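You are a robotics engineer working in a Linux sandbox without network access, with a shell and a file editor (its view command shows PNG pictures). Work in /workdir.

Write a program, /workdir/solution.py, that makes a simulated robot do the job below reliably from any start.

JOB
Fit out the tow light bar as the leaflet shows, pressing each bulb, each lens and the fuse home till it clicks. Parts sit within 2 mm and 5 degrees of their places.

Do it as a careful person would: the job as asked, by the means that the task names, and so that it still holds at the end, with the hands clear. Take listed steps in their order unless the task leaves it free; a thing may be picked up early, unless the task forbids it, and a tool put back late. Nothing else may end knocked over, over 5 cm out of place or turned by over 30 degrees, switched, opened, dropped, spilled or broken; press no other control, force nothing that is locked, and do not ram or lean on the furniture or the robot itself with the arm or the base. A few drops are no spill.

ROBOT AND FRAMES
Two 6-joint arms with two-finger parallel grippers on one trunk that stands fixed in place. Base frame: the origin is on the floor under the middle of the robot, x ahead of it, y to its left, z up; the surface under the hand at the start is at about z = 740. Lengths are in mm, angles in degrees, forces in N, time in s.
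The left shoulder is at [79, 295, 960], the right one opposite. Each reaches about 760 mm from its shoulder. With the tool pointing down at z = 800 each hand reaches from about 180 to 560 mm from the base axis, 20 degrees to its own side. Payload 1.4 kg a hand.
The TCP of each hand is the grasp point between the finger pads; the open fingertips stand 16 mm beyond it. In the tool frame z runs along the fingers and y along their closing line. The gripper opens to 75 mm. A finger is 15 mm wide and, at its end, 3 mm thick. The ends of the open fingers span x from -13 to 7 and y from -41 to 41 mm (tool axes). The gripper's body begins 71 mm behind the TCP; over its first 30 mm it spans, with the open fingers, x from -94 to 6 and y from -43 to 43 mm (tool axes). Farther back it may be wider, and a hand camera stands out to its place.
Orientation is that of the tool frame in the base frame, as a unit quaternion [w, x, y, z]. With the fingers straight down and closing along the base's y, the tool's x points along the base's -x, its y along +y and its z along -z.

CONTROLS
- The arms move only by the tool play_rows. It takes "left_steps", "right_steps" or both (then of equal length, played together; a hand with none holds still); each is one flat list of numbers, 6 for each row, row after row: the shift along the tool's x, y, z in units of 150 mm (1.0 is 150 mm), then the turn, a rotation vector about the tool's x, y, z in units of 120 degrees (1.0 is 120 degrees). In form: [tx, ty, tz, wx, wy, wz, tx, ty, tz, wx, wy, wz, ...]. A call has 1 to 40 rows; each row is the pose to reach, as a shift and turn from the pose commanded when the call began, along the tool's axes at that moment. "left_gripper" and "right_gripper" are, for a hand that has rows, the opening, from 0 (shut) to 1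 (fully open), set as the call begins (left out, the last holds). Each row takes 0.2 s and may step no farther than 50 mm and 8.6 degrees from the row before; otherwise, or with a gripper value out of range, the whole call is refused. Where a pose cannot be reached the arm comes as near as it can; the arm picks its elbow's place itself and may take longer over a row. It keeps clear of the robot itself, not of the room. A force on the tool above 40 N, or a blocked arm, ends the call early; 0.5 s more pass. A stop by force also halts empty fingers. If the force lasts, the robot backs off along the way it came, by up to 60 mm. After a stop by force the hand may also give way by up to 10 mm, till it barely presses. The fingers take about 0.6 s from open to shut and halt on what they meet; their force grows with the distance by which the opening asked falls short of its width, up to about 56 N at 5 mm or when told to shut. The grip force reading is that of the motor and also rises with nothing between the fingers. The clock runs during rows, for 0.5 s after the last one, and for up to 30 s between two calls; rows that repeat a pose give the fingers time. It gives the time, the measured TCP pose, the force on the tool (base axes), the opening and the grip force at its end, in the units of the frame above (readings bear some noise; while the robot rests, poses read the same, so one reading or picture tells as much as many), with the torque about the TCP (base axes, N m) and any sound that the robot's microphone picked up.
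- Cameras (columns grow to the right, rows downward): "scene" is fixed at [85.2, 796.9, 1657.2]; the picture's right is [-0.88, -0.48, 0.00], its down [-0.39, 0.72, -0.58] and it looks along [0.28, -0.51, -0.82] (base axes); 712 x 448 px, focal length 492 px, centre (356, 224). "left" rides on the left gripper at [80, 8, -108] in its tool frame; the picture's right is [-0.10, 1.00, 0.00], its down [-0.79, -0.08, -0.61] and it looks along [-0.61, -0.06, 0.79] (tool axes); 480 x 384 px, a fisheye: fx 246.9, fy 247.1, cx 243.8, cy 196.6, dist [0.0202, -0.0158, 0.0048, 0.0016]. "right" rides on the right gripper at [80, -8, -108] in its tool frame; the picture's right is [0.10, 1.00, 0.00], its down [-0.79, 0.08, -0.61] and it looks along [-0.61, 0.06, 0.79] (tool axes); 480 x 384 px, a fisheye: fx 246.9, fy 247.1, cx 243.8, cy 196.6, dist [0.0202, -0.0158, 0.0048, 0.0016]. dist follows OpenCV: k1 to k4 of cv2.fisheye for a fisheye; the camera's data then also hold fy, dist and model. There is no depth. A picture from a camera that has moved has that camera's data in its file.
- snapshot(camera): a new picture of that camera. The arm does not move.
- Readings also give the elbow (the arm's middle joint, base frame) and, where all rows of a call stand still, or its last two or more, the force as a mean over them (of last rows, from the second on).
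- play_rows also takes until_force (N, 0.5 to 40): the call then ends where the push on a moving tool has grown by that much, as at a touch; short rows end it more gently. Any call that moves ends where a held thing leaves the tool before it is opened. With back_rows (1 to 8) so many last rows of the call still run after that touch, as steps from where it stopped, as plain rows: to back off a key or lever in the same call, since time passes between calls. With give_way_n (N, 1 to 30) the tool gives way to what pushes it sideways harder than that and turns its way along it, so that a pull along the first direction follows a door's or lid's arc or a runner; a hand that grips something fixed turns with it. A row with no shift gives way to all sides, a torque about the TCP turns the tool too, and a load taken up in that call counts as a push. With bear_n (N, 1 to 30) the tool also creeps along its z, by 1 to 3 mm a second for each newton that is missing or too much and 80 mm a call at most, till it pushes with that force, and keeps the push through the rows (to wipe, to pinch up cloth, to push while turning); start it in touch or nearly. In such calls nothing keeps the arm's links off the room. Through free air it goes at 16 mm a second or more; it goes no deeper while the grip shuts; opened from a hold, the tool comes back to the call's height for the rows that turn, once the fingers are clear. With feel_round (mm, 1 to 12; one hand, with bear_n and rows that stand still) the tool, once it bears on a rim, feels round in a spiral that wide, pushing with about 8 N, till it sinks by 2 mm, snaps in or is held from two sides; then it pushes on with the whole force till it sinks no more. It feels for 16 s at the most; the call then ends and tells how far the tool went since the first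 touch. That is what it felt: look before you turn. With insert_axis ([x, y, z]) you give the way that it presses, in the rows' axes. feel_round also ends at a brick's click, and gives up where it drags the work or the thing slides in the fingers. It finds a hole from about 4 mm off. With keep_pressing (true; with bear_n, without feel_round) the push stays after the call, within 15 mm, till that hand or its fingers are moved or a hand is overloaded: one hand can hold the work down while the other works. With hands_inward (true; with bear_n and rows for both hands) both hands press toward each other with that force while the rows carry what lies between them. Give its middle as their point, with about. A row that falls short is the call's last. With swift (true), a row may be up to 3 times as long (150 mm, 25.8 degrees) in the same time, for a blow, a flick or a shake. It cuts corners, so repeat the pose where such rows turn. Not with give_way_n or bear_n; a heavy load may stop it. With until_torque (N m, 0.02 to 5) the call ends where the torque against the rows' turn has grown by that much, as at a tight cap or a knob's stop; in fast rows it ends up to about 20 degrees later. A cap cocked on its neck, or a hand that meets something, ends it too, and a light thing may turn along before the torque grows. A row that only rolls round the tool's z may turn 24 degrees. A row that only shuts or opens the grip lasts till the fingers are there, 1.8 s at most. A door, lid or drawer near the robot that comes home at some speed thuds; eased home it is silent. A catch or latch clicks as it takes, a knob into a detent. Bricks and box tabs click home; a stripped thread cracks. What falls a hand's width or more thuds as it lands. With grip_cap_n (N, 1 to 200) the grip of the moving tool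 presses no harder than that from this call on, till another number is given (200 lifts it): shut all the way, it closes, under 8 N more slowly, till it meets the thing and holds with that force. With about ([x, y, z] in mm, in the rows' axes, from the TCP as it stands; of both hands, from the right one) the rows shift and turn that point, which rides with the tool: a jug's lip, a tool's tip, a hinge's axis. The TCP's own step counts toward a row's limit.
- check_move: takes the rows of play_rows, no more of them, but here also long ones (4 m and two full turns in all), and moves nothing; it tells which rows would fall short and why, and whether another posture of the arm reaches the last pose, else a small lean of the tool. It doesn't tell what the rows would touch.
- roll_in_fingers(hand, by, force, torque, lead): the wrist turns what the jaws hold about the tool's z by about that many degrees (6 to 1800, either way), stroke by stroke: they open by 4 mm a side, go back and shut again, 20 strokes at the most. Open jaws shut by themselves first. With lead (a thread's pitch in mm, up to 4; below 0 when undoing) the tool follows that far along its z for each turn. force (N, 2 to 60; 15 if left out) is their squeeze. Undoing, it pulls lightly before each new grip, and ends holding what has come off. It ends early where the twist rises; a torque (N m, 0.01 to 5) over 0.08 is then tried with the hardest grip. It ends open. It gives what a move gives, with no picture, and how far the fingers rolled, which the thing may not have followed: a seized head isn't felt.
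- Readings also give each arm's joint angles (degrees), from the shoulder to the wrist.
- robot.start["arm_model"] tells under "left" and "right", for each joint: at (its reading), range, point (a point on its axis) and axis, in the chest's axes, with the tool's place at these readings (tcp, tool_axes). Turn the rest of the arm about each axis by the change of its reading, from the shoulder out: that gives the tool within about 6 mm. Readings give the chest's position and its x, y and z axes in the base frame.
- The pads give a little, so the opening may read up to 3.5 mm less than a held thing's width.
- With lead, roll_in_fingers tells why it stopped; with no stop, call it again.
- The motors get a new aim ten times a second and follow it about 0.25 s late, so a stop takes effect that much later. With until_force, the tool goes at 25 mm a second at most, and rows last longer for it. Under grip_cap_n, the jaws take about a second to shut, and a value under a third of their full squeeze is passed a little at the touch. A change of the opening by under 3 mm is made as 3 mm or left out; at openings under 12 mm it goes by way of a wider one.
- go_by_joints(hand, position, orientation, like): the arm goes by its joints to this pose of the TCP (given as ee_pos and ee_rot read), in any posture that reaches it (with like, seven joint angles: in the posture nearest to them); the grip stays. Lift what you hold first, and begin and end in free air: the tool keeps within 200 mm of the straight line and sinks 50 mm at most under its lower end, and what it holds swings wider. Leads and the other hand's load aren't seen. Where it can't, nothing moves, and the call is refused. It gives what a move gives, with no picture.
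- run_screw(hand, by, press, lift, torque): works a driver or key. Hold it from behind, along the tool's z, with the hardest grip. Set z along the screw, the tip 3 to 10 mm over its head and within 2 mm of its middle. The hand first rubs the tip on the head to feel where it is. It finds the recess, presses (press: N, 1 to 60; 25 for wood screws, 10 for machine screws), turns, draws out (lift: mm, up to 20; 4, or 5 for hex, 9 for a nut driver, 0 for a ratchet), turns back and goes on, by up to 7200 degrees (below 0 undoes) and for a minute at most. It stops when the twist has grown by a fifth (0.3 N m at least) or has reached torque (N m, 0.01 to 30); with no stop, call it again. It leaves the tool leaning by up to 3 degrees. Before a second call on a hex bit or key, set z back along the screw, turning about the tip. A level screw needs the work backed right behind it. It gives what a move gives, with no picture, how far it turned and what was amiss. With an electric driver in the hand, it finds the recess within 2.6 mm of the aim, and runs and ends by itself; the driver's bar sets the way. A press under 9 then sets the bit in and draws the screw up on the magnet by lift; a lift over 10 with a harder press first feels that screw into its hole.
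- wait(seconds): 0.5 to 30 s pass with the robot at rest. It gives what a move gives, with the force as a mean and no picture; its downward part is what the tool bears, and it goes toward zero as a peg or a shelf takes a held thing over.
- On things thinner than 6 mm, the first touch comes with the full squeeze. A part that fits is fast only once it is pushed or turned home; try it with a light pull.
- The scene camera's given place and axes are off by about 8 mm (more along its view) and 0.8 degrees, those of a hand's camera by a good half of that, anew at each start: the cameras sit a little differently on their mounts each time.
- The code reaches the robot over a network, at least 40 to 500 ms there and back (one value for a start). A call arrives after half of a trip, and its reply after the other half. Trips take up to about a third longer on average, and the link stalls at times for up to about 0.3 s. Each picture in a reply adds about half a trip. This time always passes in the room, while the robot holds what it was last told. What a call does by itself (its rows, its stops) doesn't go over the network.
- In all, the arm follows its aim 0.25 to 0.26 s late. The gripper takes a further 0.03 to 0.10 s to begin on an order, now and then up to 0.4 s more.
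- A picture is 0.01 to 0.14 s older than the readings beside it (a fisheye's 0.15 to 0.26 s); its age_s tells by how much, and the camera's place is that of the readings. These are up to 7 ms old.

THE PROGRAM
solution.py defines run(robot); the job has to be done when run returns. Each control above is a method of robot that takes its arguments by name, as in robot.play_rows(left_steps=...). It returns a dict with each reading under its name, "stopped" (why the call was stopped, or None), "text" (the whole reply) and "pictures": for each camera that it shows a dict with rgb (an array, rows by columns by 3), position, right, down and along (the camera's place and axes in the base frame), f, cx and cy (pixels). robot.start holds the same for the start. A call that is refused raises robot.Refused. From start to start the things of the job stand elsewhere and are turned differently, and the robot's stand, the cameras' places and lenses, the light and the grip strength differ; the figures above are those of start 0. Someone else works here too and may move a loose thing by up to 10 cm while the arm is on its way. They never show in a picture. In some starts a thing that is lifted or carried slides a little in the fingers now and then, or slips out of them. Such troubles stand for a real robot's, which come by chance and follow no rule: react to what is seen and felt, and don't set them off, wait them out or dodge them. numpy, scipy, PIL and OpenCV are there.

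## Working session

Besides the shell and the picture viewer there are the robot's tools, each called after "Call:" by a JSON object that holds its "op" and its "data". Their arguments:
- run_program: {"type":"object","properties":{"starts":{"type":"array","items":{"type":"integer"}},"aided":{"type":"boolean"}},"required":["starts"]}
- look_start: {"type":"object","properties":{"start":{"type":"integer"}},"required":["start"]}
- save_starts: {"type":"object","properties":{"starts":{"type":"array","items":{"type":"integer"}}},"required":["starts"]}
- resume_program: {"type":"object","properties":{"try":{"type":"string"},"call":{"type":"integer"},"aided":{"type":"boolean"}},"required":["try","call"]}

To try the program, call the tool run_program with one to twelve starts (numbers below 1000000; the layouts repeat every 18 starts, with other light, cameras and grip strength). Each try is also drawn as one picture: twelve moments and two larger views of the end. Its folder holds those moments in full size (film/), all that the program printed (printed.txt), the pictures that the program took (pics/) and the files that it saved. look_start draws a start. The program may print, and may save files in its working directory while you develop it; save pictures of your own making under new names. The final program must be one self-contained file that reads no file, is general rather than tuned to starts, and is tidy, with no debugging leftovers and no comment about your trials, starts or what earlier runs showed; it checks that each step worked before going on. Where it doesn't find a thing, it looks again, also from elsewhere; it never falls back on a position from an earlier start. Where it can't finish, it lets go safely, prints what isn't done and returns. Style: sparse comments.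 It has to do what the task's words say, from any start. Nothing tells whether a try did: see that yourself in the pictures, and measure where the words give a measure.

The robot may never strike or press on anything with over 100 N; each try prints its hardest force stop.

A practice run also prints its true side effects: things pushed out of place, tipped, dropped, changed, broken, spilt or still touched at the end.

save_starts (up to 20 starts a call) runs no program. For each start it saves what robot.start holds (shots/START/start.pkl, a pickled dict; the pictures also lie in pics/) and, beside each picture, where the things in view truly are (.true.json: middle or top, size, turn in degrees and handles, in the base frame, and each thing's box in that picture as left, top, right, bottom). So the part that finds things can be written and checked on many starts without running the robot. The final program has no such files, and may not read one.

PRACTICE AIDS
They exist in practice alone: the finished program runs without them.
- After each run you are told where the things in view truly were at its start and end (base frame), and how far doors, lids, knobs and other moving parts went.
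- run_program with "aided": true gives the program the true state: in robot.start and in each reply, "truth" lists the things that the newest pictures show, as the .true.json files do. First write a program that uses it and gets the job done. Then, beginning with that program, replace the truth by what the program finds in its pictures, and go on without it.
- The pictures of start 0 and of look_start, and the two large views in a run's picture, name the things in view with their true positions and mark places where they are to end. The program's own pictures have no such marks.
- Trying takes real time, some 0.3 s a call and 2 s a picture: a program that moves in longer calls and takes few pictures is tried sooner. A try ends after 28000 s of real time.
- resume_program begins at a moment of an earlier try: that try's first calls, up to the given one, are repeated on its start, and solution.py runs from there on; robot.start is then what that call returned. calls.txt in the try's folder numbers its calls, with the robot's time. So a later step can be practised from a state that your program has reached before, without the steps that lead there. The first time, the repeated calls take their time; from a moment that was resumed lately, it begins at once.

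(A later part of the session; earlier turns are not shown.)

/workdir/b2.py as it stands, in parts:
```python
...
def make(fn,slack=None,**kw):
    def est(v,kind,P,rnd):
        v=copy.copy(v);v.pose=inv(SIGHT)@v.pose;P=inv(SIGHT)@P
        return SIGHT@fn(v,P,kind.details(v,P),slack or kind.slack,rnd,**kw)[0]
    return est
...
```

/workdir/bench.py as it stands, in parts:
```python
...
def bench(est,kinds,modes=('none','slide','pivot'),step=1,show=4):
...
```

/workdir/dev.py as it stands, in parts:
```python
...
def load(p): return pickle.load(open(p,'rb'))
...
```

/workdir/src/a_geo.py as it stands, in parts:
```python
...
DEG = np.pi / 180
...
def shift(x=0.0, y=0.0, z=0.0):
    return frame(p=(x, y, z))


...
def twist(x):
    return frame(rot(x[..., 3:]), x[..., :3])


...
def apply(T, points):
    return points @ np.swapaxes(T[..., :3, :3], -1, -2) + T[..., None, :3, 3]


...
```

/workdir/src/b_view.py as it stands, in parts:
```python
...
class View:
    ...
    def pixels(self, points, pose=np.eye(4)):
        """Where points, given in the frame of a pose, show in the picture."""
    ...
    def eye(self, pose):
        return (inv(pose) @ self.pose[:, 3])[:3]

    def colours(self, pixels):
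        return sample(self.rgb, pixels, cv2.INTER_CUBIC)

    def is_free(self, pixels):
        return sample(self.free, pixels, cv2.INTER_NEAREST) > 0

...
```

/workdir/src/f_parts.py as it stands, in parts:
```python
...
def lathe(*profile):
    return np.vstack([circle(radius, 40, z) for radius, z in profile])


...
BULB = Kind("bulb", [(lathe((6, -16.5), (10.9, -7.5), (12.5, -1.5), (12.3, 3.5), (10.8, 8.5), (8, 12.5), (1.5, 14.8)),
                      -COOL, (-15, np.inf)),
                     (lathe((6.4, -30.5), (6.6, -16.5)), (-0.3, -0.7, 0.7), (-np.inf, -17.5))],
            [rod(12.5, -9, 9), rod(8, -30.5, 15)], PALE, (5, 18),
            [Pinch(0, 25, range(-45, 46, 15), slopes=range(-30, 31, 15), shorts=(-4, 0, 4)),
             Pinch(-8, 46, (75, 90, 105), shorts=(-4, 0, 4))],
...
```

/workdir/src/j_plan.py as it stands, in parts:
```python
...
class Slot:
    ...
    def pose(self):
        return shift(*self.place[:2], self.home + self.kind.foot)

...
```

```bash
cd /workdir && cat > b3.py <<'E'
from b2 import *
def match3(view, pose, edges, sigmas, random, mask=True, gain=100):
    edges = edges[view.is_free(view.pixels(edges[:, :3], pose))]
    pixel = edges[:, 3:6] * norm(edges[:, :3] - view.eye(pose), axis=1, keepdims=True) / view.focal[0]
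    origin, results = shift(*pose[:3, 3]), [(-np.inf, pose, 0.0)]
    for sigma in sigmas if len(edges) > 10 else ():
        mean, spread = np.zeros(6), np.diag(np.square(sigma))
        for span in (1.2, 0.8, 0.6, 0.6, 0.6):
            trials = random.multivariate_normal(mean, spread, 800)
            poses = origin @ twist(trials) @ inv(origin) @ pose
            outer, inner = (view.pixels(apply(poses, edges[:, :3] + way * pixel)) for way in (span, -span))
            contrast = norm(view.colours(outer) - view.colours(inner), axis=-1) / span
            s = contrast / (contrast + 30)
            if mask: s = np.where(view.is_free(outer), s, 0.3)
            strength = np.mean(s, axis=-1)
            score = gain * strength - 3 * np.log1p(np.sum((trials / sigmas[0]) ** 2, axis=1) / 4)
            best = np.argsort(-score)[:30]
            mean, spread = trials[best].mean(axis=0), 2 * np.cov(trials[best].T)
        results.append((score[best[0]], origin @ twist(mean) @ inv(origin) @ pose, strength[best[0]]))
    return max(results, key=lambda result: result[0])[1:]
BULB.close_up=[lathe((6.6,-15),(7.4,-13),(8.3,-11),(9.4,-9),(10.6,-7),(11.6,-4.8),(12.2,-2),(12.25,2),(12.05,6),(11.5,8),(10.6,10),(9.1,12),(5.5,14.4),(1.5,15.4)),lathe((6.9,-30.5),(6.9,-15))]
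def slack(depth,pitch,sk=.035): return [(1,.3,depth,sk,pitch,sk),(4,.3,4*depth,sk,4*pitch,sk),(1.5,.3,1.5*depth,6*sk,pitch,6*sk)]
if __name__=='__main__':
  import bench as Bm
  allC=Bm.C
  for n in (int(sys.argv[1]),):
    Bm.C=[c for c in allC if c['n']==n];print('LOOK',n)
    for name,est in [('model',make(match3,slack(1,.025),mask=False)),('mask',make(match3,slack(1,.025))),('nopitch',make(match3,slack(1,.002))),
        ('nopitch2',make(match3,[(1,.3,1,.002,.002,.035),(4,.3,4,.002,.002,.035),(1.5,.3,1.5,.002,.002,.2)])),('nodepth',make(match3,[(1,.3,.05,.002,.002,.035),(4,.3,.05,.002,.002,.035),(1.5,.3,.05,.002,.002,.2)]))]:
        print(name);bench(est,['bulb'],('none','slide'),show=2)
E
(python b3.py 0 > /tmp/o1 2>&1 & python b3.py 1 > /tmp/o2 2>&1; wait); cat /tmp/o1 /tmp/o2 | cut -c1-140
```

```text
LOOK 0
model
bulb  none  n69 mean [0.9 0.0 0.4 -0.1] sd [1.1 0.7 0.6 0.9] pct [1.2 2.2 3.4 5.9] [('21_19', 330), ('19_3', 688)] 0.19s
bulb  slide n69 mean [1.9 0.0 0.4 -0.2] sd [2.5 0.9 0.8 2.0] pct [2.6 4.6 5.7 10.9] [('21_27', 480), ('21_19', 330)] 0.20s
mask
bulb  none  n69 mean [1.0 0.0 0.4 -0.1] sd [1.1 0.7 0.6 0.9] pct [1.3 2.6 2.8 5.9] [('21_19', 330), ('19_3', 688)] 0.20s
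bulb  slide n69 mean [2.0 0.0 0.4 -0.1] sd [2.5 0.8 0.9 2.1] pct [2.7 4.7 6.3 11.6] [('21_27', 480), ('21_19', 330)] 0.20s
nopitch
bulb  none  n69 mean [0.9 0.0 0.3 -0.0] sd [0.8 0.7 0.5 0.0] pct [1.0 2.1 2.5 2.8] [('21_26', 305), ('21_18', 267)] 0.20s
bulb  slide n69 mean [1.8 0.0 0.3 0.0] sd [1.9 0.8 0.8 0.0] pct [2.4 4.2 4.8 5.0] [('21_19', 414), ('21_20', 325)] 0.20s
nopitch2
bulb  none  n69 mean [0.8 0.1 0.3 -0.0] sd [0.8 0.7 0.5 0.0] pct [1.0 2.0 2.4 2.8] [('21_26', 305), ('21_18', 267)] 0.21s
bulb  slide n69 mean [1.8 0.0 0.3 -0.0] sd [2.0 0.8 0.8 0.0] pct [2.4 4.2 5.0 5.2] [('21_19', 239), ('21_19', 414)] 0.20s
nodepth
bulb  none  n69 mean [0.1 0.1 0.3 0.0] sd [0.6 0.7 0.5 0.0] pct [0.7 1.4 1.6 2.5] [('21_26', 305), ('21_27', 545)] 0.20s
bulb  slide n69 mean [-0.5 0.0 0.3 -0.0] sd [3.6 0.9 0.8 0.0] pct [3.5 5.3 5.7 6.7] [('21_26', 305), ('21_29', 633)] 0.20s
LOOK 1
model
bulb  none  n69 mean [-0.2 -0.0 0.2 0.2] sd [0.8 1.1 0.5 0.6] pct [1.1 2.1 2.8 3.2] [('21_25', 486), ('21_18', 549)] 0.20s
bulb  slide n69 mean [-0.9 -0.0 0.3 0.4] sd [2.8 1.2 0.8 1.5] pct [2.6 4.5 6.3 8.3] [('21_24', 469), ('21_19', 418)] 0.21s
mask
bulb  none  n69 mean [-0.1 -0.0 0.1 0.2] sd [0.8 1.1 0.5 0.6] pct [1.1 2.1 2.6 3.0] [('21_18', 549), ('21_29', 570)] 0.21s
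bulb  slide n69 mean [-0.7 0.0 0.3 0.4] sd [2.7 1.2 0.8 1.5] pct [2.6 4.5 5.2 6.8] [('21_19', 418), ('21_29', 637)] 0.21s
nopitch
bulb  none  n69 mean [-0.0 -0.0 0.1 0.0] sd [0.7 1.1 0.5 0.0] pct [1.0 2.0 2.3 2.7] [('19_17', 570), ('19_7', 462)] 0.20s
bulb  slide n69 mean [-0.5 0.0 0.2 0.0] sd [2.5 1.2 0.8 0.0] pct [2.4 4.5 4.8 5.7] [('21_19', 418), ('21_30', 286)] 0.21s
nopitch2
bulb  none  n69 mean [-0.0 0.0 0.1 0.0] sd [0.7 1.0 0.5 0.0] pct [1.0 2.0 2.2 2.3] [('19_7', 462), ('21_24', 288)] 0.20s
bulb  slide n69 mean [-0.5 0.0 0.2 0.0] sd [2.5 1.1 0.8 0.0] pct [2.3 4.5 4.8 5.6] [('21_19', 418), ('21_30', 286)] 0.20s
nodepth
bulb  none  n69 mean [0.1 0.0 0.1 0.0] sd [0.6 1.0 0.5 0.0] pct [1.0 1.7 2.3 2.5] [('21_26', 309), ('19_7', 462)] 0.20s
bulb  slide n69 mean [-0.5 0.1 0.3 0.0] sd [3.6 1.1 0.9 0.0] pct [3.6 5.2 5.8 6.6] [('21_26', 309), ('21_29', 637)] 0.20s
```

```bash
cd /workdir; grep -A45 "MOVE fuse.*fuse" runs/021_start23/log.txt | head -32 | cut -c1-120; python tr.py 021_start23 858 892 | cut -c1-140
```

```text
839 MOVE fuse [-235.6 -119.4 4.4] right 3.09 fuse 67.00
841 bar 49 0.61 [0.1 -0.8 -0.7]
841 hover 3.41 55.85
841 take [0.3 0.6 -0.1] 3.41 55.85
847 at [-0.0 -0.1 -0.9]
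848 width 28.10
851 held 0.60 [-1.2 -0.2 -0.3] [0.1 -0.1 -0.2]
855 bar 54 0.45 [-0.3 -1.2 -2.7]
855 held 0.75 [-0.3 0.1 0.1] [-0.0 -0.1 0.0]
859  step [0.0 0.0] [0.5 0.2 53.3] [-0.1 -0.2 -0.9]
860  step [0.0 0.0] [-0.3 -0.1 49.4] [-0.4 -0.2 -0.4]
861  step [-0.3 -0.1] [0.6 -1.1 47.0] [-1.0 0.2 1.1]
862  step [0.6 -1.1] [0.7 -1.6 45.6] [-4.6 -0.1 3.0]
863  step [0.7 -1.6] [0.8 -0.4 44.7] [-5.4 0.1 4.7]
863 end [0.8 -0.4 44.7] 4.70
869 bar 95 0.62 [-0.1 -0.1 0.5]
872 contact right 12.00 [12.3 -0.1 3.9] 5.70
877 bar 62 0.50 [-0.3 -1.6 0.6]
880 contact right 12.00 [0.7 -0.4 1.8] 6.90
881  press 8.00 [0.0 0.2 1.6] [-0.3 -0.3 7.5] False
882  press 12.00 [-0.5 -0.7 1.4] [-0.5 0.2 11.8] False
883  press 16.00 [-0.9 -0.2 1.2] [0.4 0.4 15.6] False
884  press 20.00 [-1.3 -0.0 1.3] [-1.0 0.1 20.1] False
885  press 24.00 [-3.5 1.3 -0.1] [-1.0 -0.1 25.0] False
886  press 28.00 [-4.9 0.5 -4.2] [-0.9 -0.1 28.2] False
887  press 32.00 [-5.3 0.5 -4.9] [-1.4 -0.1 33.5] False
888 TROUBLE right arm: stopped in row 5 (right hand): the arm was blocked (hand on something outside); the commanded pos
892 TROUBLE fuse is not home None
894 bar 39 0.49 [0.5 -1.2 0.4]
896 bar 57 0.61 [-0.6 -0.7 0.6]
898 bar 53 0.65 [-0.2 0.3 1.7]
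898 MOVE fuse [0.0 -244.8 64.3] right 15.97 fuse 11.00
858 r [-0.2 0.2 73.5] [-0.1 0.3] true  [-1 0 77] 1 F [-0.6 0.4 -0.1] w 28.1   
859 r [0.5 0.4 70.3] [-0.1 -0.1] true  [0 0 73] 0 F [-0.1 -0.2 -0.9] w 28.1   
860 r [-0.4 0.1 66.4] [-0.1 -0.1] true  [-1 0 70] 0 F [-0.4 -0.2 -0.4] w 28.1   
861 r [0.5 -0.9 64.0] [0.0 -0.4] true  [0 0 67] 0 F [-1.0 0.2 1.1] w 28.1   
862 r [0.6 -1.4 62.6] [-0.1 -0.2] true  [0 0 67] 0 F [-4.6 -0.1 3.0] w 28.1   
863 r [0.7 -0.1 61.7] [-0.0 -0.2] true  [0 0 66] 0 F [-5.4 0.1 4.7] w 28.1   end [0.8 -0.4 44.7] 4.70
864 r [0.5 -0.4 62.1] [-0.1 -0.4] true  [0 0 66] 0 F [-0.7 0.2 0.7] w 28.1   
865 r [0.6 -0.4 62.2] [-0.1 -0.4] true  [0 0 66] 0 F [0.5 -0.1 1.2] w 40.3   
866 r [-10.8 -0.2 88.6]  true fus [0 0 66] 0 F [0.5 -0.6 -0.4] w 40.3   
867 r [-11.1 0.3 135.8]  true fus [0 0 66] 0 F [-0.1 0.7 -0.2] w 40.3   
868 r [-0.2 0.6 129.4]  true fus [0 0 66] 0 F [0.4 0.2 0.0] w 4.1   
869 snapshot bar 95 0.62 [-0.1 -0.1 0.5]
870 r [1.0 -0.2 104.6]  true fus [0 0 66] 0 F [-0.3 0.3 0.6] w 4.1   
871 r [0.8 0.2 101.3]  true fus [0 0 66] 0 F [0.9 0.1 0.0] w 4.1   
872 r [12.0 0.1 91.7]  true fus [6 0 61] 23 F [-0.6 0.0 5.7] w 4.1   contact right 12.00 [12.3 -0.1 3.9] 5.70
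873 r [12.0 0.7 93.0]  true fus [6 0 61] 23 F [1.6 -0.2 1.0] w 4.1   
874 r [9.5 0.6 110.3]  true fus [6 0 61] 23 F [0.1 -0.4 -0.3] w 4.1   
875 r [11.7 1.0 143.0]  true fus [6 0 61] 23 F [-0.1 -0.2 0.8] w 4.1   
876 r [0.7 1.7 128.7]  true fus [6 0 61] 23 F [0.5 0.7 0.0] w 4.1   
877 snapshot bar 62 0.50 [-0.3 -1.6 0.6]
878 r [-0.1 0.4 105.9]  true fus [6 0 61] 23 F [-0.5 -0.3 0.5] w 4.1   
879 r [-0.3 -0.9 100.2]  true fus [6 0 61] 23 F [-0.1 0.7 0.4] w 4.1   
880 r [0.9 -0.4 89.6]  true fus [6 0 61] 24 F [-1.3 -0.2 6.9] w 4.1   contact right 12.00 [0.7 -0.4 1.8] 6.90
881 r [0.4 0.2 89.4]  true fus [6 0 61] 24 F [-0.3 -0.3 7.5] w 4.1   
882 r [-0.2 -0.6 89.3]  true fus [6 0 61] 24 F [-0.5 0.2 11.8] w 4.1   
883 r [-0.5 -0.2 89.1]  true fus [6 0 61] 24 F [0.4 0.4 15.6] w 4.1   
884 r [-1.0 0.0 89.2]  true fus [6 0 61] 24 F [-1.0 0.1 20.1] w 4.1   
885 r [-3.0 1.3 87.7]  true fus [6 0 61] 24 F [-1.0 -0.1 25.0] w 4.1   
886 r [-4.4 0.6 83.6]  true fus [6 0 61] 24 F [-0.9 -0.1 28.2] w 4.1   
887 r [-4.8 0.6 82.9]  true fus [6 0 61] 25 F [-1.4 -0.1 33.5] w 4.1   
888 r [-0.4 -0.6 70.4]  true fus [14 0 55] 95 F [2.3 0.6 16.0] w 4.1  5 (right hand): the arm was blocked TROUBLE right arm: stopped in row 
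889 l [-310.8 615.1 225.8]  true amb [0 170 68] 0 F [0.1 0.2 0.3] w 5.9   
890 r [-4.6 0.7 82.4]  true fus [16 -2 52] 121 F [-0.6 0.0 0.1] w 4.1   
891 r [-4.3 0.3 106.8]  true fus [16 -2 52] 121 F [-0.3 -0.6 -0.1] w 4.1   
892 r [-2.8 -0.8 135.5]  true fus [16 -2 52] 121 F [1.3 0.0 -0.1] w 4.1   TROUBLE fuse is not home None
```

```bash
cd /workdir && python tr.py 021_start30 806 838 | cut -c1-140; grep -A22 "MOVE fuse.*fuse" runs/021_start30/log.txt | head -22 | cut -c1-120
```

```text
806 r [-0.4 1.4 126.5] [-1.0 3.8] true  [1 1 129] 4 F [-0.7 -0.6 0.7] w 28.4   
807 r [0.4 -0.1 129.5] [0.0 0.3] true  [2 -1 132] 1 F [-0.6 1.7 0.3] w 28.4   
808 r [-1.1 -0.9 88.0] [-0.1 -0.1] true  [0 -2 91] 1 F [0.4 0.2 0.4] w 28.4   
809 snapshot bar 51 0.41 [-0.2 1.1 -2.8] | held 0.75 [-0.6 0.1 0.4] [-0.0 -0.2 0.0]
810 r [-0.4 -0.4 75.5] [-0.1 -0.1] true  [0 -2 79] 1 F [0.1 -1.3 0.3] w 28.4   
811 r [0.0 1.2 76.0] [-0.0 -0.1] true  [1 0 79] 1 F [-0.6 0.0 0.1] w 28.4   
812 r [0.5 0.6 74.9] [-0.0 0.1] true  [1 1 78] 1 F [-0.6 0.7 0.5] w 28.4   
813 r [0.3 0.5 70.8] [-0.0 0.1] true  [0 0 74] 1 F [0.2 0.1 0.5] w 28.4   
814 r [0.1 0.3 67.0] [0.1 -0.4] true  [0 1 71] 1 F [-0.3 0.9 1.0] w 28.4   
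815 r [-0.1 0.1 64.4] [0.0 -0.2] true  [0 0 68] 1 F [0.4 -0.5 0.5] w 28.4   
816 r [0.3 0.2 63.0] [0.0 -0.3] true  [0 0 67] 1 F [-4.5 -0.3 4.2] w 28.4   
817 snapshot held 0.53 [-0.1 -0.0 0.3] [-0.0 0.2 0.0] | end [0.6 0.0 46.0] 4.20
818 r [0.4 0.2 63.1] [0.0 -0.0] true  [0 0 67] 1 F [-0.1 0.3 0.2] w 28.4   
819 r [0.6 -0.1 63.2] [0.0 -0.0] true  [0 0 67] 1 F [-0.7 0.0 0.9] w 40.3   
820 r [-10.0 -0.5 90.3]  true fus [0 0 67] 1 F [-0.5 0.6 -0.7] w 40.3   
821 r [-11.7 -0.8 134.5]  true fus [0 0 67] 1 F [-0.5 -0.4 -0.7] w 40.3   
822 r [-0.6 0.3 128.7]  true fus [0 0 67] 1 F [-1.4 -0.5 -0.2] w 4.6   
823 snapshot bar 104 0.70 [0.9 -1.6 0.4]
824 r [0.5 0.1 106.5]  true fus [0 0 67] 1 F [-0.1 -0.6 -0.2] w 4.6   
825 r [-1.8 0.1 99.8]  true fus [0 0 67] 1 F [-0.1 0.5 -0.3] w 4.6   
826 r [-0.2 0.1 100.0]  true fus [0 0 67] 1 F [-0.8 -0.5 -0.1] w 4.6   
827 r [17.5 3.8 91.6]  true fus [8 0 64] 28 F [-0.4 -0.4 3.0] w 4.6   contact right 16.00 [19.1 3.8 3.8] 3.00
828 r [19.5 2.9 91.9]  true fus [8 0 64] 29 F [0.3 -0.3 0.5] w 4.6   
829 r [18.1 2.4 107.8]  true fus [8 0 64] 29 F [-1.0 0.0 -0.2] w 4.6   
830 r [21.5 1.4 143.7]  true fus [8 0 64] 29 F [0.4 0.1 -0.5] w 4.6   
831 r [0.3 -0.8 129.8]  true fus [8 0 64] 29 F [-0.3 0.1 0.6] w 4.6   
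832 snapshot bar 64 0.62 [0.3 1.0 0.4]
833 r [-1.2 0.2 102.1]  true fus [8 0 64] 29 F [-0.3 0.3 -0.7] w 4.6   
834 r [-0.5 -0.1 100.6]  true fus [8 0 64] 29 F [0.2 -0.1 -0.6] w 4.6   
835 r [0.7 0.9 80.5]  true fus [11 0 62] 40 F [-0.6 0.0 1.9] w 4.6   contact right 16.00 [1.2 0.4 -7.3] 1.90
836 r [0.8 -0.1 81.8]  true fus [11 0 62] 40 F [-0.4 0.4 1.5] w 4.6   
837 r [-0.3 -0.7 98.6]  true fus [11 0 62] 40 F [0.0 -0.1 0.4] w 4.6   
838 r [1.9 1.6 133.6]  true fus [11 0 62] 40 F [2.3 0.9 0.0] w 4.6   TROUBLE fuse is not home False

793 MOVE fuse [-86.2 -353.1 4.4] right 5.51 fuse 71.00
795 bar 65 0.72 [0.9 -1.8 -0.4]
795 hover 3.86 61.89
795 take [-2.8 0.5 -0.1] 3.86 61.89
800 at [0.1 -0.1 -0.4]
801 width 28.40
804 held 0.67 [-0.5 -0.1 0.2] [-0.1 0.0 0.1]
809 bar 51 0.41 [-0.2 1.1 -2.8]
809 held 0.75 [-0.6 0.1 0.4] [-0.0 -0.2 0.0]
813  step [0.0 0.0] [0.3 0.3 53.8] [0.2 0.1 0.5]
814  step [0.0 0.0] [0.2 0.1 50.0] [-0.3 0.9 1.0]
815  step [0.2 0.1] [-0.0 -0.1 47.4] [0.4 -0.5 0.5]
816  step [-0.0 -0.1] [0.4 0.0 46.0] [-4.5 -0.3 4.2]
817 held 0.53 [-0.1 -0.0 0.3] [-0.0 0.2 0.0]
817 end [0.6 0.0 46.0] 4.20
823 bar 104 0.70 [0.9 -1.6 0.4]
827 contact right 16.00 [19.1 3.8 3.8] 3.00
832 bar 64 0.62 [0.3 1.0 0.4]
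835 contact right 16.00 [1.2 0.4 -7.3] 1.90
838 TROUBLE fuse is not home False
840 bar 79 0.69 [-0.3 0.5 -0.1]
842 bar 108 0.70 [-0.3 0.3 -0.0]
```

```bash
cd /workdir && for r in 021_start18 021_start19 021_start20 021_start25 021_start29; do echo == $r; a=$(grep -A30 "MOVE fuse.* fuse" runs/$r/log.txt | grep " end " | head -1 | cut -d' ' -f1); grep "MOVE fuse.* fuse" runs/$r/log.txt | head -1; python tr.py $r $((a-2)) $((a+20)) | grep -v "w 40\|snapshot\|\] *true fus \[0 0 5[5-7]" | cut -c1-125; done
```

```text
== 021_start18
1151 MOVE fuse [-208.4 -180.0 4.0] right 6.04 fuse 63.00
1173 r [-0.3 0.1 65.1] [-0.0 -0.4] true  [0 0 66] 0 F [-3.5 -0.5 1.9] w 28.5   
1174 r [-0.2 -0.3 64.0] [-0.0 -0.3] true  [0 0 66] 0 F [-3.9 -2.2 3.9] w 28.5   
1175 r [0.2 -0.9 60.7] [-0.1 -0.3] true  [0 0 62] 0 F [-5.9 -1.7 5.2] w 28.5   end [0.2 -1.1 43.7] 5.20
1176 r [0.0 -1.2 61.4] [-0.0 -0.6] true  [0 0 62] 0 F [0.9 0.3 0.1] w 28.5   
1180 r [-3.6 -1.0 128.6]  true fus [0 0 62] 0 F [0.5 0.7 0.2] w 6.5   
1182 r [-1.6 0.4 105.0]  true fus [0 0 62] 0 F [-0.9 0.7 0.8] w 6.5   
1183 r [-2.0 -0.3 99.9]  true fus [0 0 62] 0 F [-0.5 -0.3 0.1] w 6.5   
1184 r [1.7 -0.1 92.2]  true fus [2 1 61] 9 F [-3.3 -1.7 4.6] w 6.5   contact right 24.00 [4.1 0.6 4.6] 4.60
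1185 r [-4.8 -1.0 90.3]  true fus [0 0 60] 2 F [0.0 0.1 9.2] w 6.5   
1186 r [-6.6 -2.1 87.9]  true fus [-1 -1 59] 4 F [-0.1 0.2 11.6] w 6.5   
1187 r [-7.3 -1.4 83.6]  true fus [-1 0 56] 4 F [-0.8 -0.5 15.5] w 6.5 SNAP  
1191 r [-301.3 -755.5 225.5]  true fus [0 -245 56] 2 F [0.6 0.0 -1.1] w 6.5   
1192 r [-301.3 -755.5 225.5]  true fus [0 -245 56] 2 F [0.3 -0.6 -0.1] w 6.5   
== 021_start19
786 MOVE fuse [-237.0 -177.6 4.7] left 2.87 fuse 55.00
807 l [0.4 -0.3 65.9] [-0.1 -0.4] true  [2 0 67] 1 F [-0.1 -0.5 0.6] w 28.5   
808 l [-0.3 -0.3 62.6] [0.0 -0.0] true  [1 0 64] 4 F [-0.9 0.8 1.9] w 28.5   
809 l [-0.2 -0.1 62.3] [-0.1 -0.3] true  [1 0 64] 3 F [-3.5 1.3 4.8] w 28.5   end [-0.1 -0.3 45.3] 4.80
810 l [-0.2 0.4 63.7] [-0.3 -0.4] true  [1 0 64] 3 F [1.6 -0.2 -2.2] w 28.5   
814 l [1.0 -1.4 136.9]  true fus [1 0 64] 3 F [-0.4 0.3 -0.3] w 4.8   
816 l [-0.4 -0.1 106.7]  true fus [1 0 64] 3 F [-0.8 -0.4 0.6] w 4.8   
817 l [0.9 -0.3 103.9]  true fus [1 0 64] 3 F [0.3 0.7 0.5] w 4.8   
818 l [0.3 -0.3 100.8]  true fus [1 0 64] 3 F [0.2 0.7 0.1] w 4.8   
819 l [10.1 -2.6 91.7]  true fus [6 0 61] 24 F [0.4 -0.6 6.1] w 4.8   contact left 12.00 [10.4 -2.8 3.8] 6.10
820 l [6.2 -1.7 91.3]  true fus [4 0 61] 16 F [0.7 -0.1 6.0] w 4.8   
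821 l [-1.8 0.3 89.1]  true fus [0 1 61] 3 F [0.1 -0.9 9.2] w 4.8   
822 l [-4.8 0.7 86.7]  true fus [-2 1 60] 8 F [0.1 0.7 12.2] w 4.8   
823 l [-4.8 1.5 85.5]  true fus [-2 1 60] 8 F [-0.4 0.0 16.0] w 4.8   
824 l [-5.1 1.0 84.3]  true fus [-2 1 60] 8 F [-1.0 -0.1 21.0] w 4.8   
825 l [-6.5 2.2 81.7]  true fus [-2 1 60] 8 F [-0.5 0.5 25.4] w 4.8   
826 l [-7.8 2.0 77.6]  true fus [-2 1 60] 8 F [-0.8 -0.6 28.0] w 4.8   
827 l [-8.3 2.1 74.5]  true fus [-2 1 60] 8 F [-0.4 -0.4 32.8] w 4.8   
828 l [-5.3 0.4 89.7]  true fus [-1 1 60] 4 F [-0.2 0.9 1.5] w 4.8   
829 l [-5.7 -0.0 114.4]  true fus [-1 1 60] 4 F [0.3 -1.2 -0.5] w 4.8   

== 021_start20
811 MOVE fuse [-192.9 -138.5 4.4] right 3.19 fuse 71.00
828 r [0.6 0.1 67.7] [-0.1 -0.3] true  [2 -1 69] 1 F [-0.1 0.6 -0.5] w 28.5   
829 r [-0.0 1.1 62.9] [0.1 0.0] true  [2 0 64] 1 F [-0.4 -0.6 -0.8] w 28.5   
830 r [-0.4 0.3 60.5] [0.1 0.0] true  [1 0 62] 3 F [-2.2 0.0 1.9] w 28.5   end [-0.4 0.1 43.5] 1.90
831 r [-0.4 -0.2 60.6] [0.2 0.0] true  [1 0 62] 3 F [-0.8 0.2 0.2] w 28.5   
835 r [0.3 -1.4 129.5]  true fus [1 0 62] 3 F [-1.6 -0.4 0.0] w 4.8   
837 r [1.0 0.0 106.5]  true fus [1 0 62] 3 F [0.1 -0.4 -0.3] w 4.8   
838 r [-0.6 0.7 99.9]  true fus [1 0 62] 3 F [-1.9 -0.1 -0.3] w 4.8   
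839 r [4.6 1.3 92.1]  true fus [3 1 61] 10 F [0.4 -0.6 8.7] w 4.8   contact right 12.00 [4.5 1.1 4.3] 8.70
840 r [-1.4 -0.2 91.0]  true fus [0 0 60] 0 F [-0.8 -0.2 7.6] w 4.8   
841 r [-3.8 -0.6 89.5]  true fus [-1 0 60] 5 F [-1.3 -0.3 12.4] w 4.8   
842 r [-5.4 -1.1 88.4]  true fus [-2 0 59] 7 F [-0.3 -0.1 16.0] w 4.8   
843 r [-3.2 -1.2 84.9]  true fus [-1 0 56] 4 F [0.8 -0.7 19.1] w 4.8 SNAP  
844 r [-2.1 -0.7 88.0]  true fus [-1 0 56] 3 F [-0.4 0.5 0.6] w 4.8   
== 021_start25
931 MOVE fuse [-235.0 -60.0 4.4] right 2.98 fuse 67.00
951 r [-0.3 -0.5 65.4] [-0.0 -0.5] true  [0 0 67] 0 F [-2.4 -0.3 2.5] w 28.3   
952 r [-0.4 -0.1 63.7] [0.1 -0.5] true  [0 0 66] 0 F [-5.8 0.2 3.8] w 28.3   
953 r [-0.4 -0.1 61.2] [-0.1 -0.1] true  [0 0 63] 0 F [-4.2 0.2 2.6] w 28.3   end [-0.4 -0.4 44.2] 2.60
954 r [-0.6 0.6 61.6] [-0.1 -0.2] true  [0 0 63] 0 F [2.0 -0.2 -2.1] w 28.3   
958 r [-0.9 0.8 130.3]  true fus [0 0 63] 0 F [-1.7 -0.2 0.7] w 4.8   
960 r [-0.2 0.7 105.7]  true fus [0 0 63] 0 F [-0.6 0.5 -0.5] w 4.8   
961 r [0.5 0.3 100.2]  true fus [0 0 63] 0 F [-0.4 -0.7 0.7] w 4.8   
962 r [9.0 0.7 91.5]  true fus [4 0 61] 15 F [-0.2 -0.2 7.2] w 4.8   contact right 12.00 [9.2 0.5 3.6] 7.20
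963 r [-0.4 1.2 90.6]  true fus [0 0 61] 2 F [0.9 0.1 7.1] w 4.8   
964 r [-2.5 0.9 88.9]  true fus [-1 0 60] 5 F [-0.3 -0.5 11.9] w 4.8   
965 r [-3.8 0.8 88.1]  true fus [-2 0 60] 7 F [-0.7 1.7 16.3] w 4.8   
966 r [-1.9 0.8 84.2]  true fus [-1 0 56] 3 F [0.8 0.7 16.9] w 4.8 SNAP  
== 021_start29
1166 MOVE fuse [-256.5 99.5 4.7] right 3.03 fuse 71.00
1188 r [-0.2 0.0 64.7] [0.1 0.0] true  [0 0 67] 0 F [-3.1 0.1 2.4] w 28.4   
1189 r [-0.2 0.2 63.5] [0.1 -0.3] true  [0 0 66] 0 F [-5.6 1.3 4.3] w 28.4   
1191 r [-0.7 -1.0 63.9] [0.2 -0.1] true  [0 0 66] 0 F [0.2 0.2 -0.2] w 28.4   
1195 r [-1.9 -0.6 130.2]  true fus [0 0 66] 0 F [-0.3 -0.4 0.0] w 4.6   
1197 r [2.3 0.2 105.4]  true fus [0 0 66] 0 F [-0.8 -0.6 -0.1] w 4.6   
1198 r [1.0 0.5 100.2]  true fus [0 0 66] 0 F [-0.9 0.4 -0.3] w 4.6   
1199 r [10.8 -0.9 91.9]  true fus [5 0 61] 22 F [0.7 0.1 6.9] w 4.6   contact right 12.00 [11.0 -1.1 4.0] 6.90
1200 r [8.7 -1.3 91.7]  true fus [5 0 61] 18 F [1.8 -0.2 6.1] w 4.6   
1201 r [8.3 -0.8 91.1]  true fus [5 0 61] 18 F [1.3 0.1 11.2] w 4.6   
1202 r [8.0 -0.9 90.6]  true fus [5 0 61] 18 F [0.6 -1.0 14.3] w 4.6   
1203 r [7.6 -0.5 89.9]  true fus [5 0 61] 18 F [0.7 -0.1 20.3] w 4.6   
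1204 r [6.2 -0.3 88.6]  true fus [5 0 61] 18 F [0.8 -0.3 23.7] w 4.6   
1205 r [4.8 -0.2 86.4]  true fus [5 0 61] 18 F [0.2 0.5 25.7] w 4.6   
1206 r [3.4 0.0 82.5]  true fus [5 0 61] 18 F [-0.7 -0.5 29.5] w 4.6   
1207 r [3.1 0.4 82.0]  true fus [5 0 61] 18 F [0.8 0.2 36.1] w 4.6   
1208 r [7.9 -1.1 92.4]  true fus [4 0 61] 15 F [-0.7 -0.3 1.5] w 4.6   
1209 r [5.6 -0.6 110.4]  true fus [2 0 62] 6 F [-0.2 -0.7 0.6] w 4.6   
1210 r [8.5 -0.8 145.1]  true fus [2 0 62] 6 F [-1.9 -0.2 -1.0] w 4.6   
Traceback (most recent call last):
  File "/workdir/tr.py", line 17, in <module>
    n,kw,r=L[k];extra=' | '.join(x[:60] for x in notes.get(k+1,[]) if x.split()[0] not in('step','touch'))
           ~^^^
IndexError: list index out of range
Traceback (most recent call last):
  File "/workdir/tr.py", line 17, in <module>
    n,kw,r=L[k];extra=' | '.join(x[:60] for x in notes.get(k+1,[]) if x.split()[0] not in('step','touch'))
           ~^^^
IndexError: list index out of range
Traceback (most recent call last):
  File "/workdir/tr.py", line 17, in <module>
    n,kw,r=L[k];extra=' | '.join(x[:60] for x in notes.get(k+1,[]) if x.split()[0] not in('step','touch'))
           ~^^^
IndexError: list index out of range
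```

```bash
cd /workdir && python tr.py 021_start18 153 162 | cut -c1-150; python tr.py 021_start19 73 80 510 524 | cut -c1-170;  python tr.py 021_start20 143 151 466 473 | cut -c1-150; python tr.py 021_start29 592 600 | cut -c1-170
```

```text
153 r [-6.2 -3.0 132.0]  true cup [-1 0 47] 0 F [-0.1 0.6 0.4] w 53.5   
154 snapshot bar 228 0.53 [-0.1 0.7 0.1] | seated 0.59 [-0.6 -0.2 -0.1] 0.57 | MOVE cup [80.7 -208.7 14.6] right 1.64 cup 2 44.00
155 r [73.6 -207.8 91.7]  true cup [81 -206 7] 0 F [0.2 -1.1 -0.6] w 74.5   
156 snapshot bar 41 0.42 [1.1 -0.1 0.3] | hover 3.07 22.94 | take [0.2 1.9 -1.4] 3.07 22.94
157 r [76.0 -206.9 77.9]  true cup [81 -206 7] 0 F [-1.5 -1.9 0.5] w 54.8   
158 r [75.9 -207.0 49.0]  true cup [-1 -170 47] 0 F [-0.5 -0.7 0.3] w 54.8   
159 r [75.7 -207.1 19.3]  true cup [115 -272 7] 0 F [-1.0 -0.4 -0.7] w 54.8   at [0.4 -0.3 0.4]
160 r [75.2 -207.2 15.3]  true cup [115 -272 7] 0 F [0.2 -0.3 0.1] w 0.0   width 0.00 | TROUBLE the cup is not betw
161 l [-372.9 380.9 224.7]  true red [-246 442 27] 0 F [-0.3 -0.3 0.5] w 54.2   
162 r [75.2 -207.1 15.2]  true cup [115 -272 7] 0 F [-0.4 0.2 1.1] w 0.0   

73 l [-50.4 327.4 48.2]  true cup [-76 380 7] 0 F [1.7 1.1 -0.4] w 52.9   
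74 l [-48.9 326.6 23.5]  true cup [-76 380 7] 0 F [0.0 -0.3 0.8] w 52.9   
75 l [-50.9 326.1 18.1]  true cup [-76 380 7] 0 F [0.0 0.5 1.2] w 52.9   
76 l [-50.7 325.7 19.7]  true cup [-76 380 7] 0 F [-1.1 0.0 0.4] w 52.9   
77 l [-50.1 326.4 20.5]  true cup [-76 380 7] 0 F [0.6 -0.1 -0.2] w 52.9   
78 l [-50.3 326.5 20.6]  true cup [-76 380 7] 0 F [0.1 0.0 0.1] w 52.9   at [-0.3 -0.5 -1.2]
79 l [-48.3 327.5 24.0]  true cup [-76 380 7] 0 F [-1.3 -0.4 0.5] w 0.0   width 0.00 | TROUBLE the cup is not betw
80 l [-48.3 327.5 24.0]  true cup [-76 380 7] 0 F [0.2 -0.2 -0.2] w 0.0   

510 l [-1.0 -225.8 48.9]  true whi [-2 -227 27] 0 F [2.2 -2.6 0.7] w 61.0   
511 l [0.3 -227.5 56.5]  true whi [-2 -227 27] 0 F [-1.1 -0.3 -0.5] w 61.0   
512 l [-2.7 -225.5 47.4]  true whi [-2 -227 27] 0 F [-1.4 3.4 -0.3] w 61.0   
513 l [0.9 -229.2 61.0]  true whi [-2 -227 27] 0 F [-0.7 1.0 0.8] w 61.0   
514 l [-0.8 -225.8 24.4]  true whi [-2 -227 27] 0 F [-1.5 1.9 0.9] w 61.0   
515 l [-1.6 -226.3 24.7]  true whi [-2 -227 27] 0 F [-0.1 0.3 -0.3] w 61.0   at [-0.4 0.6 0.0]
516 l [2.6 -230.2 29.1] [0.2 0.1] true  [-3 -226 28] 0 F [0.3 0.8 -0.4] w 50.3   width 50.30
517 l [3.7 -231.0 51.4] [0.1 0.0] true  [-3 -225 49] 0 F [1.1 -1.4 0.9] w 50.3   
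518 l [2.5 -230.2 58.1] [0.1 0.0] true  [-3 -225 56] 0 F [0.3 -0.1 -0.1] w 50.3   
519 snapshot held 0.67 [3.5 -0.0 1.1] [-0.1 1.1 0.2]
520 l [4.6 -232.7 113.1] [-0.0 -0.6] true  [-16 -213 84] 3 F [-1.7 1.6 -0.5] w 50.3   
521 l [-12.8 -214.8 65.7] [5.7 5.1] true  [-28 -200 56] 8 F [-1.6 2.0 0.2] w 50.3  3 (left hand): the arm was blocked; TROUBLE left arm: stopped in row 3 (left
522 l [-28.9 -444.2 29.8] [9.9 9.4] true  [-36 -438 39] 7 F [0.9 -1.3 -0.3] w 50.3  2 (left hand): the arm was blocked; TROUBLE in recovery: left arm: stopped i
523 l [-27.3 -445.6 29.1] [9.6 9.1] true  [-36 -437 31] 8 F [2.2 -2.0 0.5] w 50.3   
524 snapshot held 0.66 [0.4 0.1 -0.1] [0.1 -0.3 -0.0]
143 snapshot bar 106 0.54 [-0.6 -1.1 0.6] | hover 4.14 65.54 | take [3.6 -0.0 -1.2] 4.14 65.54
144 l [-188.3 356.7 83.1]  true cup [-138 394 8] 0 F [0.0 0.8 -0.3] w 55.0   
145 l [-188.9 356.5 47.8]  true cup [-129 400 7] 0 F [0.1 0.3 -0.8] w 52.0   
146 l [-190.0 356.0 20.5]  true cup [-129 400 7] 0 F [-0.7 0.2 0.5] w 52.0   
147 l [-190.3 356.5 20.4]  true cup [-129 400 7] 0 F [-0.3 0.7 -0.3] w 52.0   
148 l [-190.2 356.3 19.6]  true cup [-129 400 7] 0 F [-0.4 0.3 0.3] w 52.0   
149 l [-189.4 356.9 20.1]  true cup [-129 400 7] 0 F [-0.1 -0.1 -0.9] w 52.0   at [-0.1 0.1 -0.5]
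150 l [-189.1 357.4 20.5]  true cup [-129 400 7] 0 F [-0.3 0.1 0.0] w 0.0   width 0.00 | TROUBLE the cup is not betw
151 l [-189.1 357.4 20.5]  true cup [-129 400 7] 0 F [0.4 -0.4 -0.3] w 0.0   

466 l [57.4 -30.9 78.6]  true bul [0 0 65] 0 F [-3.1 0.3 0.7] w 58.7   
467 l [61.9 -30.3 54.0]  true bul [57 -40 10] 79 F [-0.3 0.6 -0.4] w 34.7   
468 l [58.7 -30.1 47.0]  true bul [57 -40 10] 79 F [3.1 -1.0 -0.8] w 34.7   
469 l [60.4 -28.4 48.3]  true bul [57 -40 10] 79 F [-1.0 0.2 -0.5] w 34.7   
470 l [68.2 -32.6 39.1]  true bul [60 -43 11] 89 F [0.9 0.5 2.0] w 34.6   
471 l [67.7 -31.9 38.3]  true bul [59 -48 10] 79 F [-0.3 0.0 -0.1] w 34.7   TROUBLE left arm: held back
472 l [68.2 -31.9 39.7]  true bul [59 -48 10] 79 F [-1.3 0.0 0.0] w 34.7   
473 l [68.4 -31.7 39.9]  true bul [59 -48 10] 79 F [0.3 0.5 -1.0] w 44.6   

592 r [3.0 -0.8 74.8] [0.2 -0.7] true  [4 -2 78] 2 F [-1.6 0.0 4.1] w 24.1   
593 r [2.7 -0.6 87.3] [-0.1 -0.6] true  [4 -2 90] 2 F [0.5 -0.7 -1.4] w 24.1   
594 snapshot held 0.61 [1.7 -0.0 -2.4] [1.2 5.1 -1.9]
595 r [-6.0 -0.6 74.2] [-1.2 3.2] true  [-2 -2 78] 3 F [-0.8 -0.2 2.3] w 24.1   
596 r [-5.3 1.7 75.0] [-1.9 2.8] true  [-1 1 80] 4 F [-4.7 0.9 11.3] w 24.1   
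597 r [-5.6 2.4 75.8] [-2.0 2.7] true  [-1 1 80] 4 F [-0.1 0.6 -0.4] w 24.1  2 (right hand): the arm was blocked TROUBLE right arm: stopped in row 2 (rig
598 l [-333.5 747.2 216.0]  true amb [2 365 27] 0 F [0.0 0.3 -0.3] w 53.8   
599 r [-5.9 2.0 74.7] [-2.2 3.0] true  [-2 1 79] 4 F [0.0 0.4 0.2] w 24.1   
600 r [-6.5 1.5 101.2] [-2.3 3.4] true  [-3 1 105] 4 F [-0.1 1.6 0.6] w 24.1   
```

```bash
cd /workdir && cat > an38.py <<'E'
"""take accuracy / settle count vs elbow"""
from tr import *
R=[]
for run in sorted(glob.glob('runs/02[1-9]_*')):
    ST=load(run+'/states.pkl');k0=None
    for l in open(run+'/log.txt'):
        w=l.split()
        if len(w)<2: continue
        if w[1]=='MOVE': side='left' if ' left ' in l else 'right';cost=float(l.split(side)[1].split()[0])
        if w[1]=='take': k0=int(w[0])
        if w[1]=='at':
            k=int(w[0]);R.append((ST[k0][side]['q'][2]/DEG,ST[k][side]['q'][2]/DEG,k-k0,cost,run[-7:],k))
R.sort(key=lambda r:-max(r[:2]))
for r in R[:25]: print('%.0f %.0f n%d cost %.0f %s %d'%r)
print(len(R),np.mean([r[2] for r in R[25:]]))
E
python an38.py; grep -n "" runs/021_start30/log.txt | sed -n '/none to be had/,+22p' | cut -c1-110;  python tr.py 021_start29 1224 1245 | cut -c1-150
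```

```text
-11 -26 n6 cost 32 start22 692
-15 -25 n4 cost 141 start30 1289
-16 -27 n6 cost 1 start22 247
-17 -17 n5 cost 2 start18 219
-18 -26 n8 cost 0 start19 515
-20 -28 n6 cost 0 start20 253
-22 -33 n6 cost 0 start19 149
-22 -37 n7 cost 128 start24 1014
-23 -31 n4 cost 0 start23 637
-23 -31 n5 cost 9 start29 561
-24 -34 n4 cost 0 start29 278
-25 -29 n7 cost 0 start18 135
-25 -31 n6 cost 1 start23 222
-26 -34 n4 cost 8 start25 83
-26 -30 n3 cost 23 start23 532
-26 -33 n8 cost 6 start22 503
-27 -35 n3 cost 0 start30 638
-27 -34 n6 cost 18 start24 86
-27 -31 n4 cost 8 start27 230
-28 -31 n6 cost 0 start22 186
-28 -33 n7 cost 0 start24 503
-29 -35 n3 cost 0 start30 80
-30 -38 n9 cost 22 start20 506
-30 -41 n6 cost 65 start24 764
-30 -38 n5 cost 0 start19 680
272 4.611336032388664
349:692 TROUBLE none to be had amber lens
350:694 bar 163 0.69 [-0.6 -0.6 0.2]
351:696 bar 110 0.67 [-0.3 -0.3 0.2]
352:698 bar 80 0.64 [-0.2 -0.6 0.4]
353:700 bar 11 0.79 [-1.4 0.6 -0.7]
354:702 bar 55 0.65 [-0.6 -0.3 0.3]
355:704 bar 21 0.91 [-0.9 0.2 -1.0]
356:706 bar 36 0.72 [-1.1 0.3 -0.8]
357:708 bar 0 0.00 [0.0 0.0 0.0]
358:711 bar 28 0.76 [0.9 0.3 0.2]
359:714 bar 14 0.78 [0.6 -0.1 0.4]
360:716 bar 0 0.00 [0.0 0.0 0.0]
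361:719 bar 0 0.00 [0.0 0.0 0.0]
362:721 bar 0 0.00 [0.0 0.0 0.0]
363:723 bar 10 0.83 [2.0 0.3 1.1]
364:725 bar 20 0.69 [0.7 -0.6 -0.7]
365:727 bar 82 0.74 [-0.9 0.1 -0.4]
366:729 bar 153 0.68 [-3.3 0.3 -0.0]
367:732 bar 112 0.65 [-0.4 1.0 1.2]
368:732 MOVE amber lens [196.0 -438.4 16.1] right 1.51 amber lens 1 52.00
369:735 bar 0 0.00 [0.0 0.0 0.0]
370:735 hover 0.19 0.00
371:735 TROUBLE the amber lens is no longer there
1224 r [-8.6 0.6 139.4]  true fus [-1 0 60] 3 F [-0.9 -0.7 -0.3] w 4.6   TROUBLE fuse is not home True
1225 r [-44.6 -282.3 129.1]  true fus [-1 -245 60] 3 F [-0.2 -0.4 -0.3] w 74.6   
1226 snapshot bar 32 0.70 [-0.5 -0.7 0.2]
1227 r [-90.7 -287.5 163.7]  true fus [-1 -245 60] 3 F [0.6 -1.0 -0.3] w 74.6   
1228 r [-71.6 -293.0 183.2]  true fus [-1 -245 60] 3 F [-0.2 -0.2 -0.5] w 74.6   
1229 snapshot bar 80 0.53 [-0.1 -0.1 0.3]
1230 r [-112.8 -207.2 212.8]  true amb [0 -170 68] 0 F [0.6 -0.4 0.6] w 74.6   
1231 snapshot bar 80 0.71 [0.5 -0.8 -0.4] | MOVE fuse [0.0 -244.8 64.3] right 15.88 fuse 35.00
1232 r [-8.3 0.0 144.3]  true fus [-1 0 60] 3 F [-0.3 0.0 -0.3] w 74.6   
1233 snapshot bar 92 0.70 [0.0 -1.0 -0.1] | hover 1.50 0.00 | take [0.0 0.0 0.0] 1.50 0.00
1234 r [-8.2 0.5 130.7]  true fus [-1 0 60] 3 F [-2.0 0.4 -0.4] w 40.6   
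1235 r [-8.5 -0.4 102.4]  true fus [-1 0 60] 3 F [-0.1 -0.2 1.1] w 40.6   
1236 r [-8.0 0.7 70.6]  true fus [-1 0 60] 3 F [0.6 -1.0 0.0] w 40.6   at [-0.1 0.5 -1.5]
1237 r [-0.0 1.5 58.0] [0.0 0.0] true  [-1 0 60] 2 F [-1.0 0.5 0.9] w 28.7   width 28.70
1238 r [-0.1 0.9 59.6] [0.1 0.3] true  [-1 0 61] 2 F [5.6 -0.3 -10.2] w 28.7   
1239 r [-0.3 0.6 59.0] [0.1 0.1] true  [-1 0 61] 2 F [-1.0 -0.2 2.4] w 28.7   TROUBLE right arm: held back
1240 l [-333.5 746.7 218.5]  true amb [0 170 68] 0 F [-0.3 0.3 0.2] w 5.6   
1241 r [-0.4 0.4 59.0] [0.1 0.1] true  [-1 0 61] 2 F [-0.6 0.1 2.1] w 28.7   
1242 r [-0.4 0.4 59.0] [0.1 -0.0] true  [-1 0 61] 2 F [0.6 0.3 2.3] w 28.7   
1243 r [-0.4 0.5 59.0] [0.1 0.1] true  [-1 0 61] 2 F [1.0 0.0 -0.8] w 40.6   
1244 r [-9.2 1.0 89.1]  true fus [-1 0 61] 2 F [-0.7 0.0 -0.3] w 40.6   
1245 r [-8.3 0.2 137.0]  true fus [-1 0 61] 2 F [-1.0 0.1 0.0] w 40.6   
```

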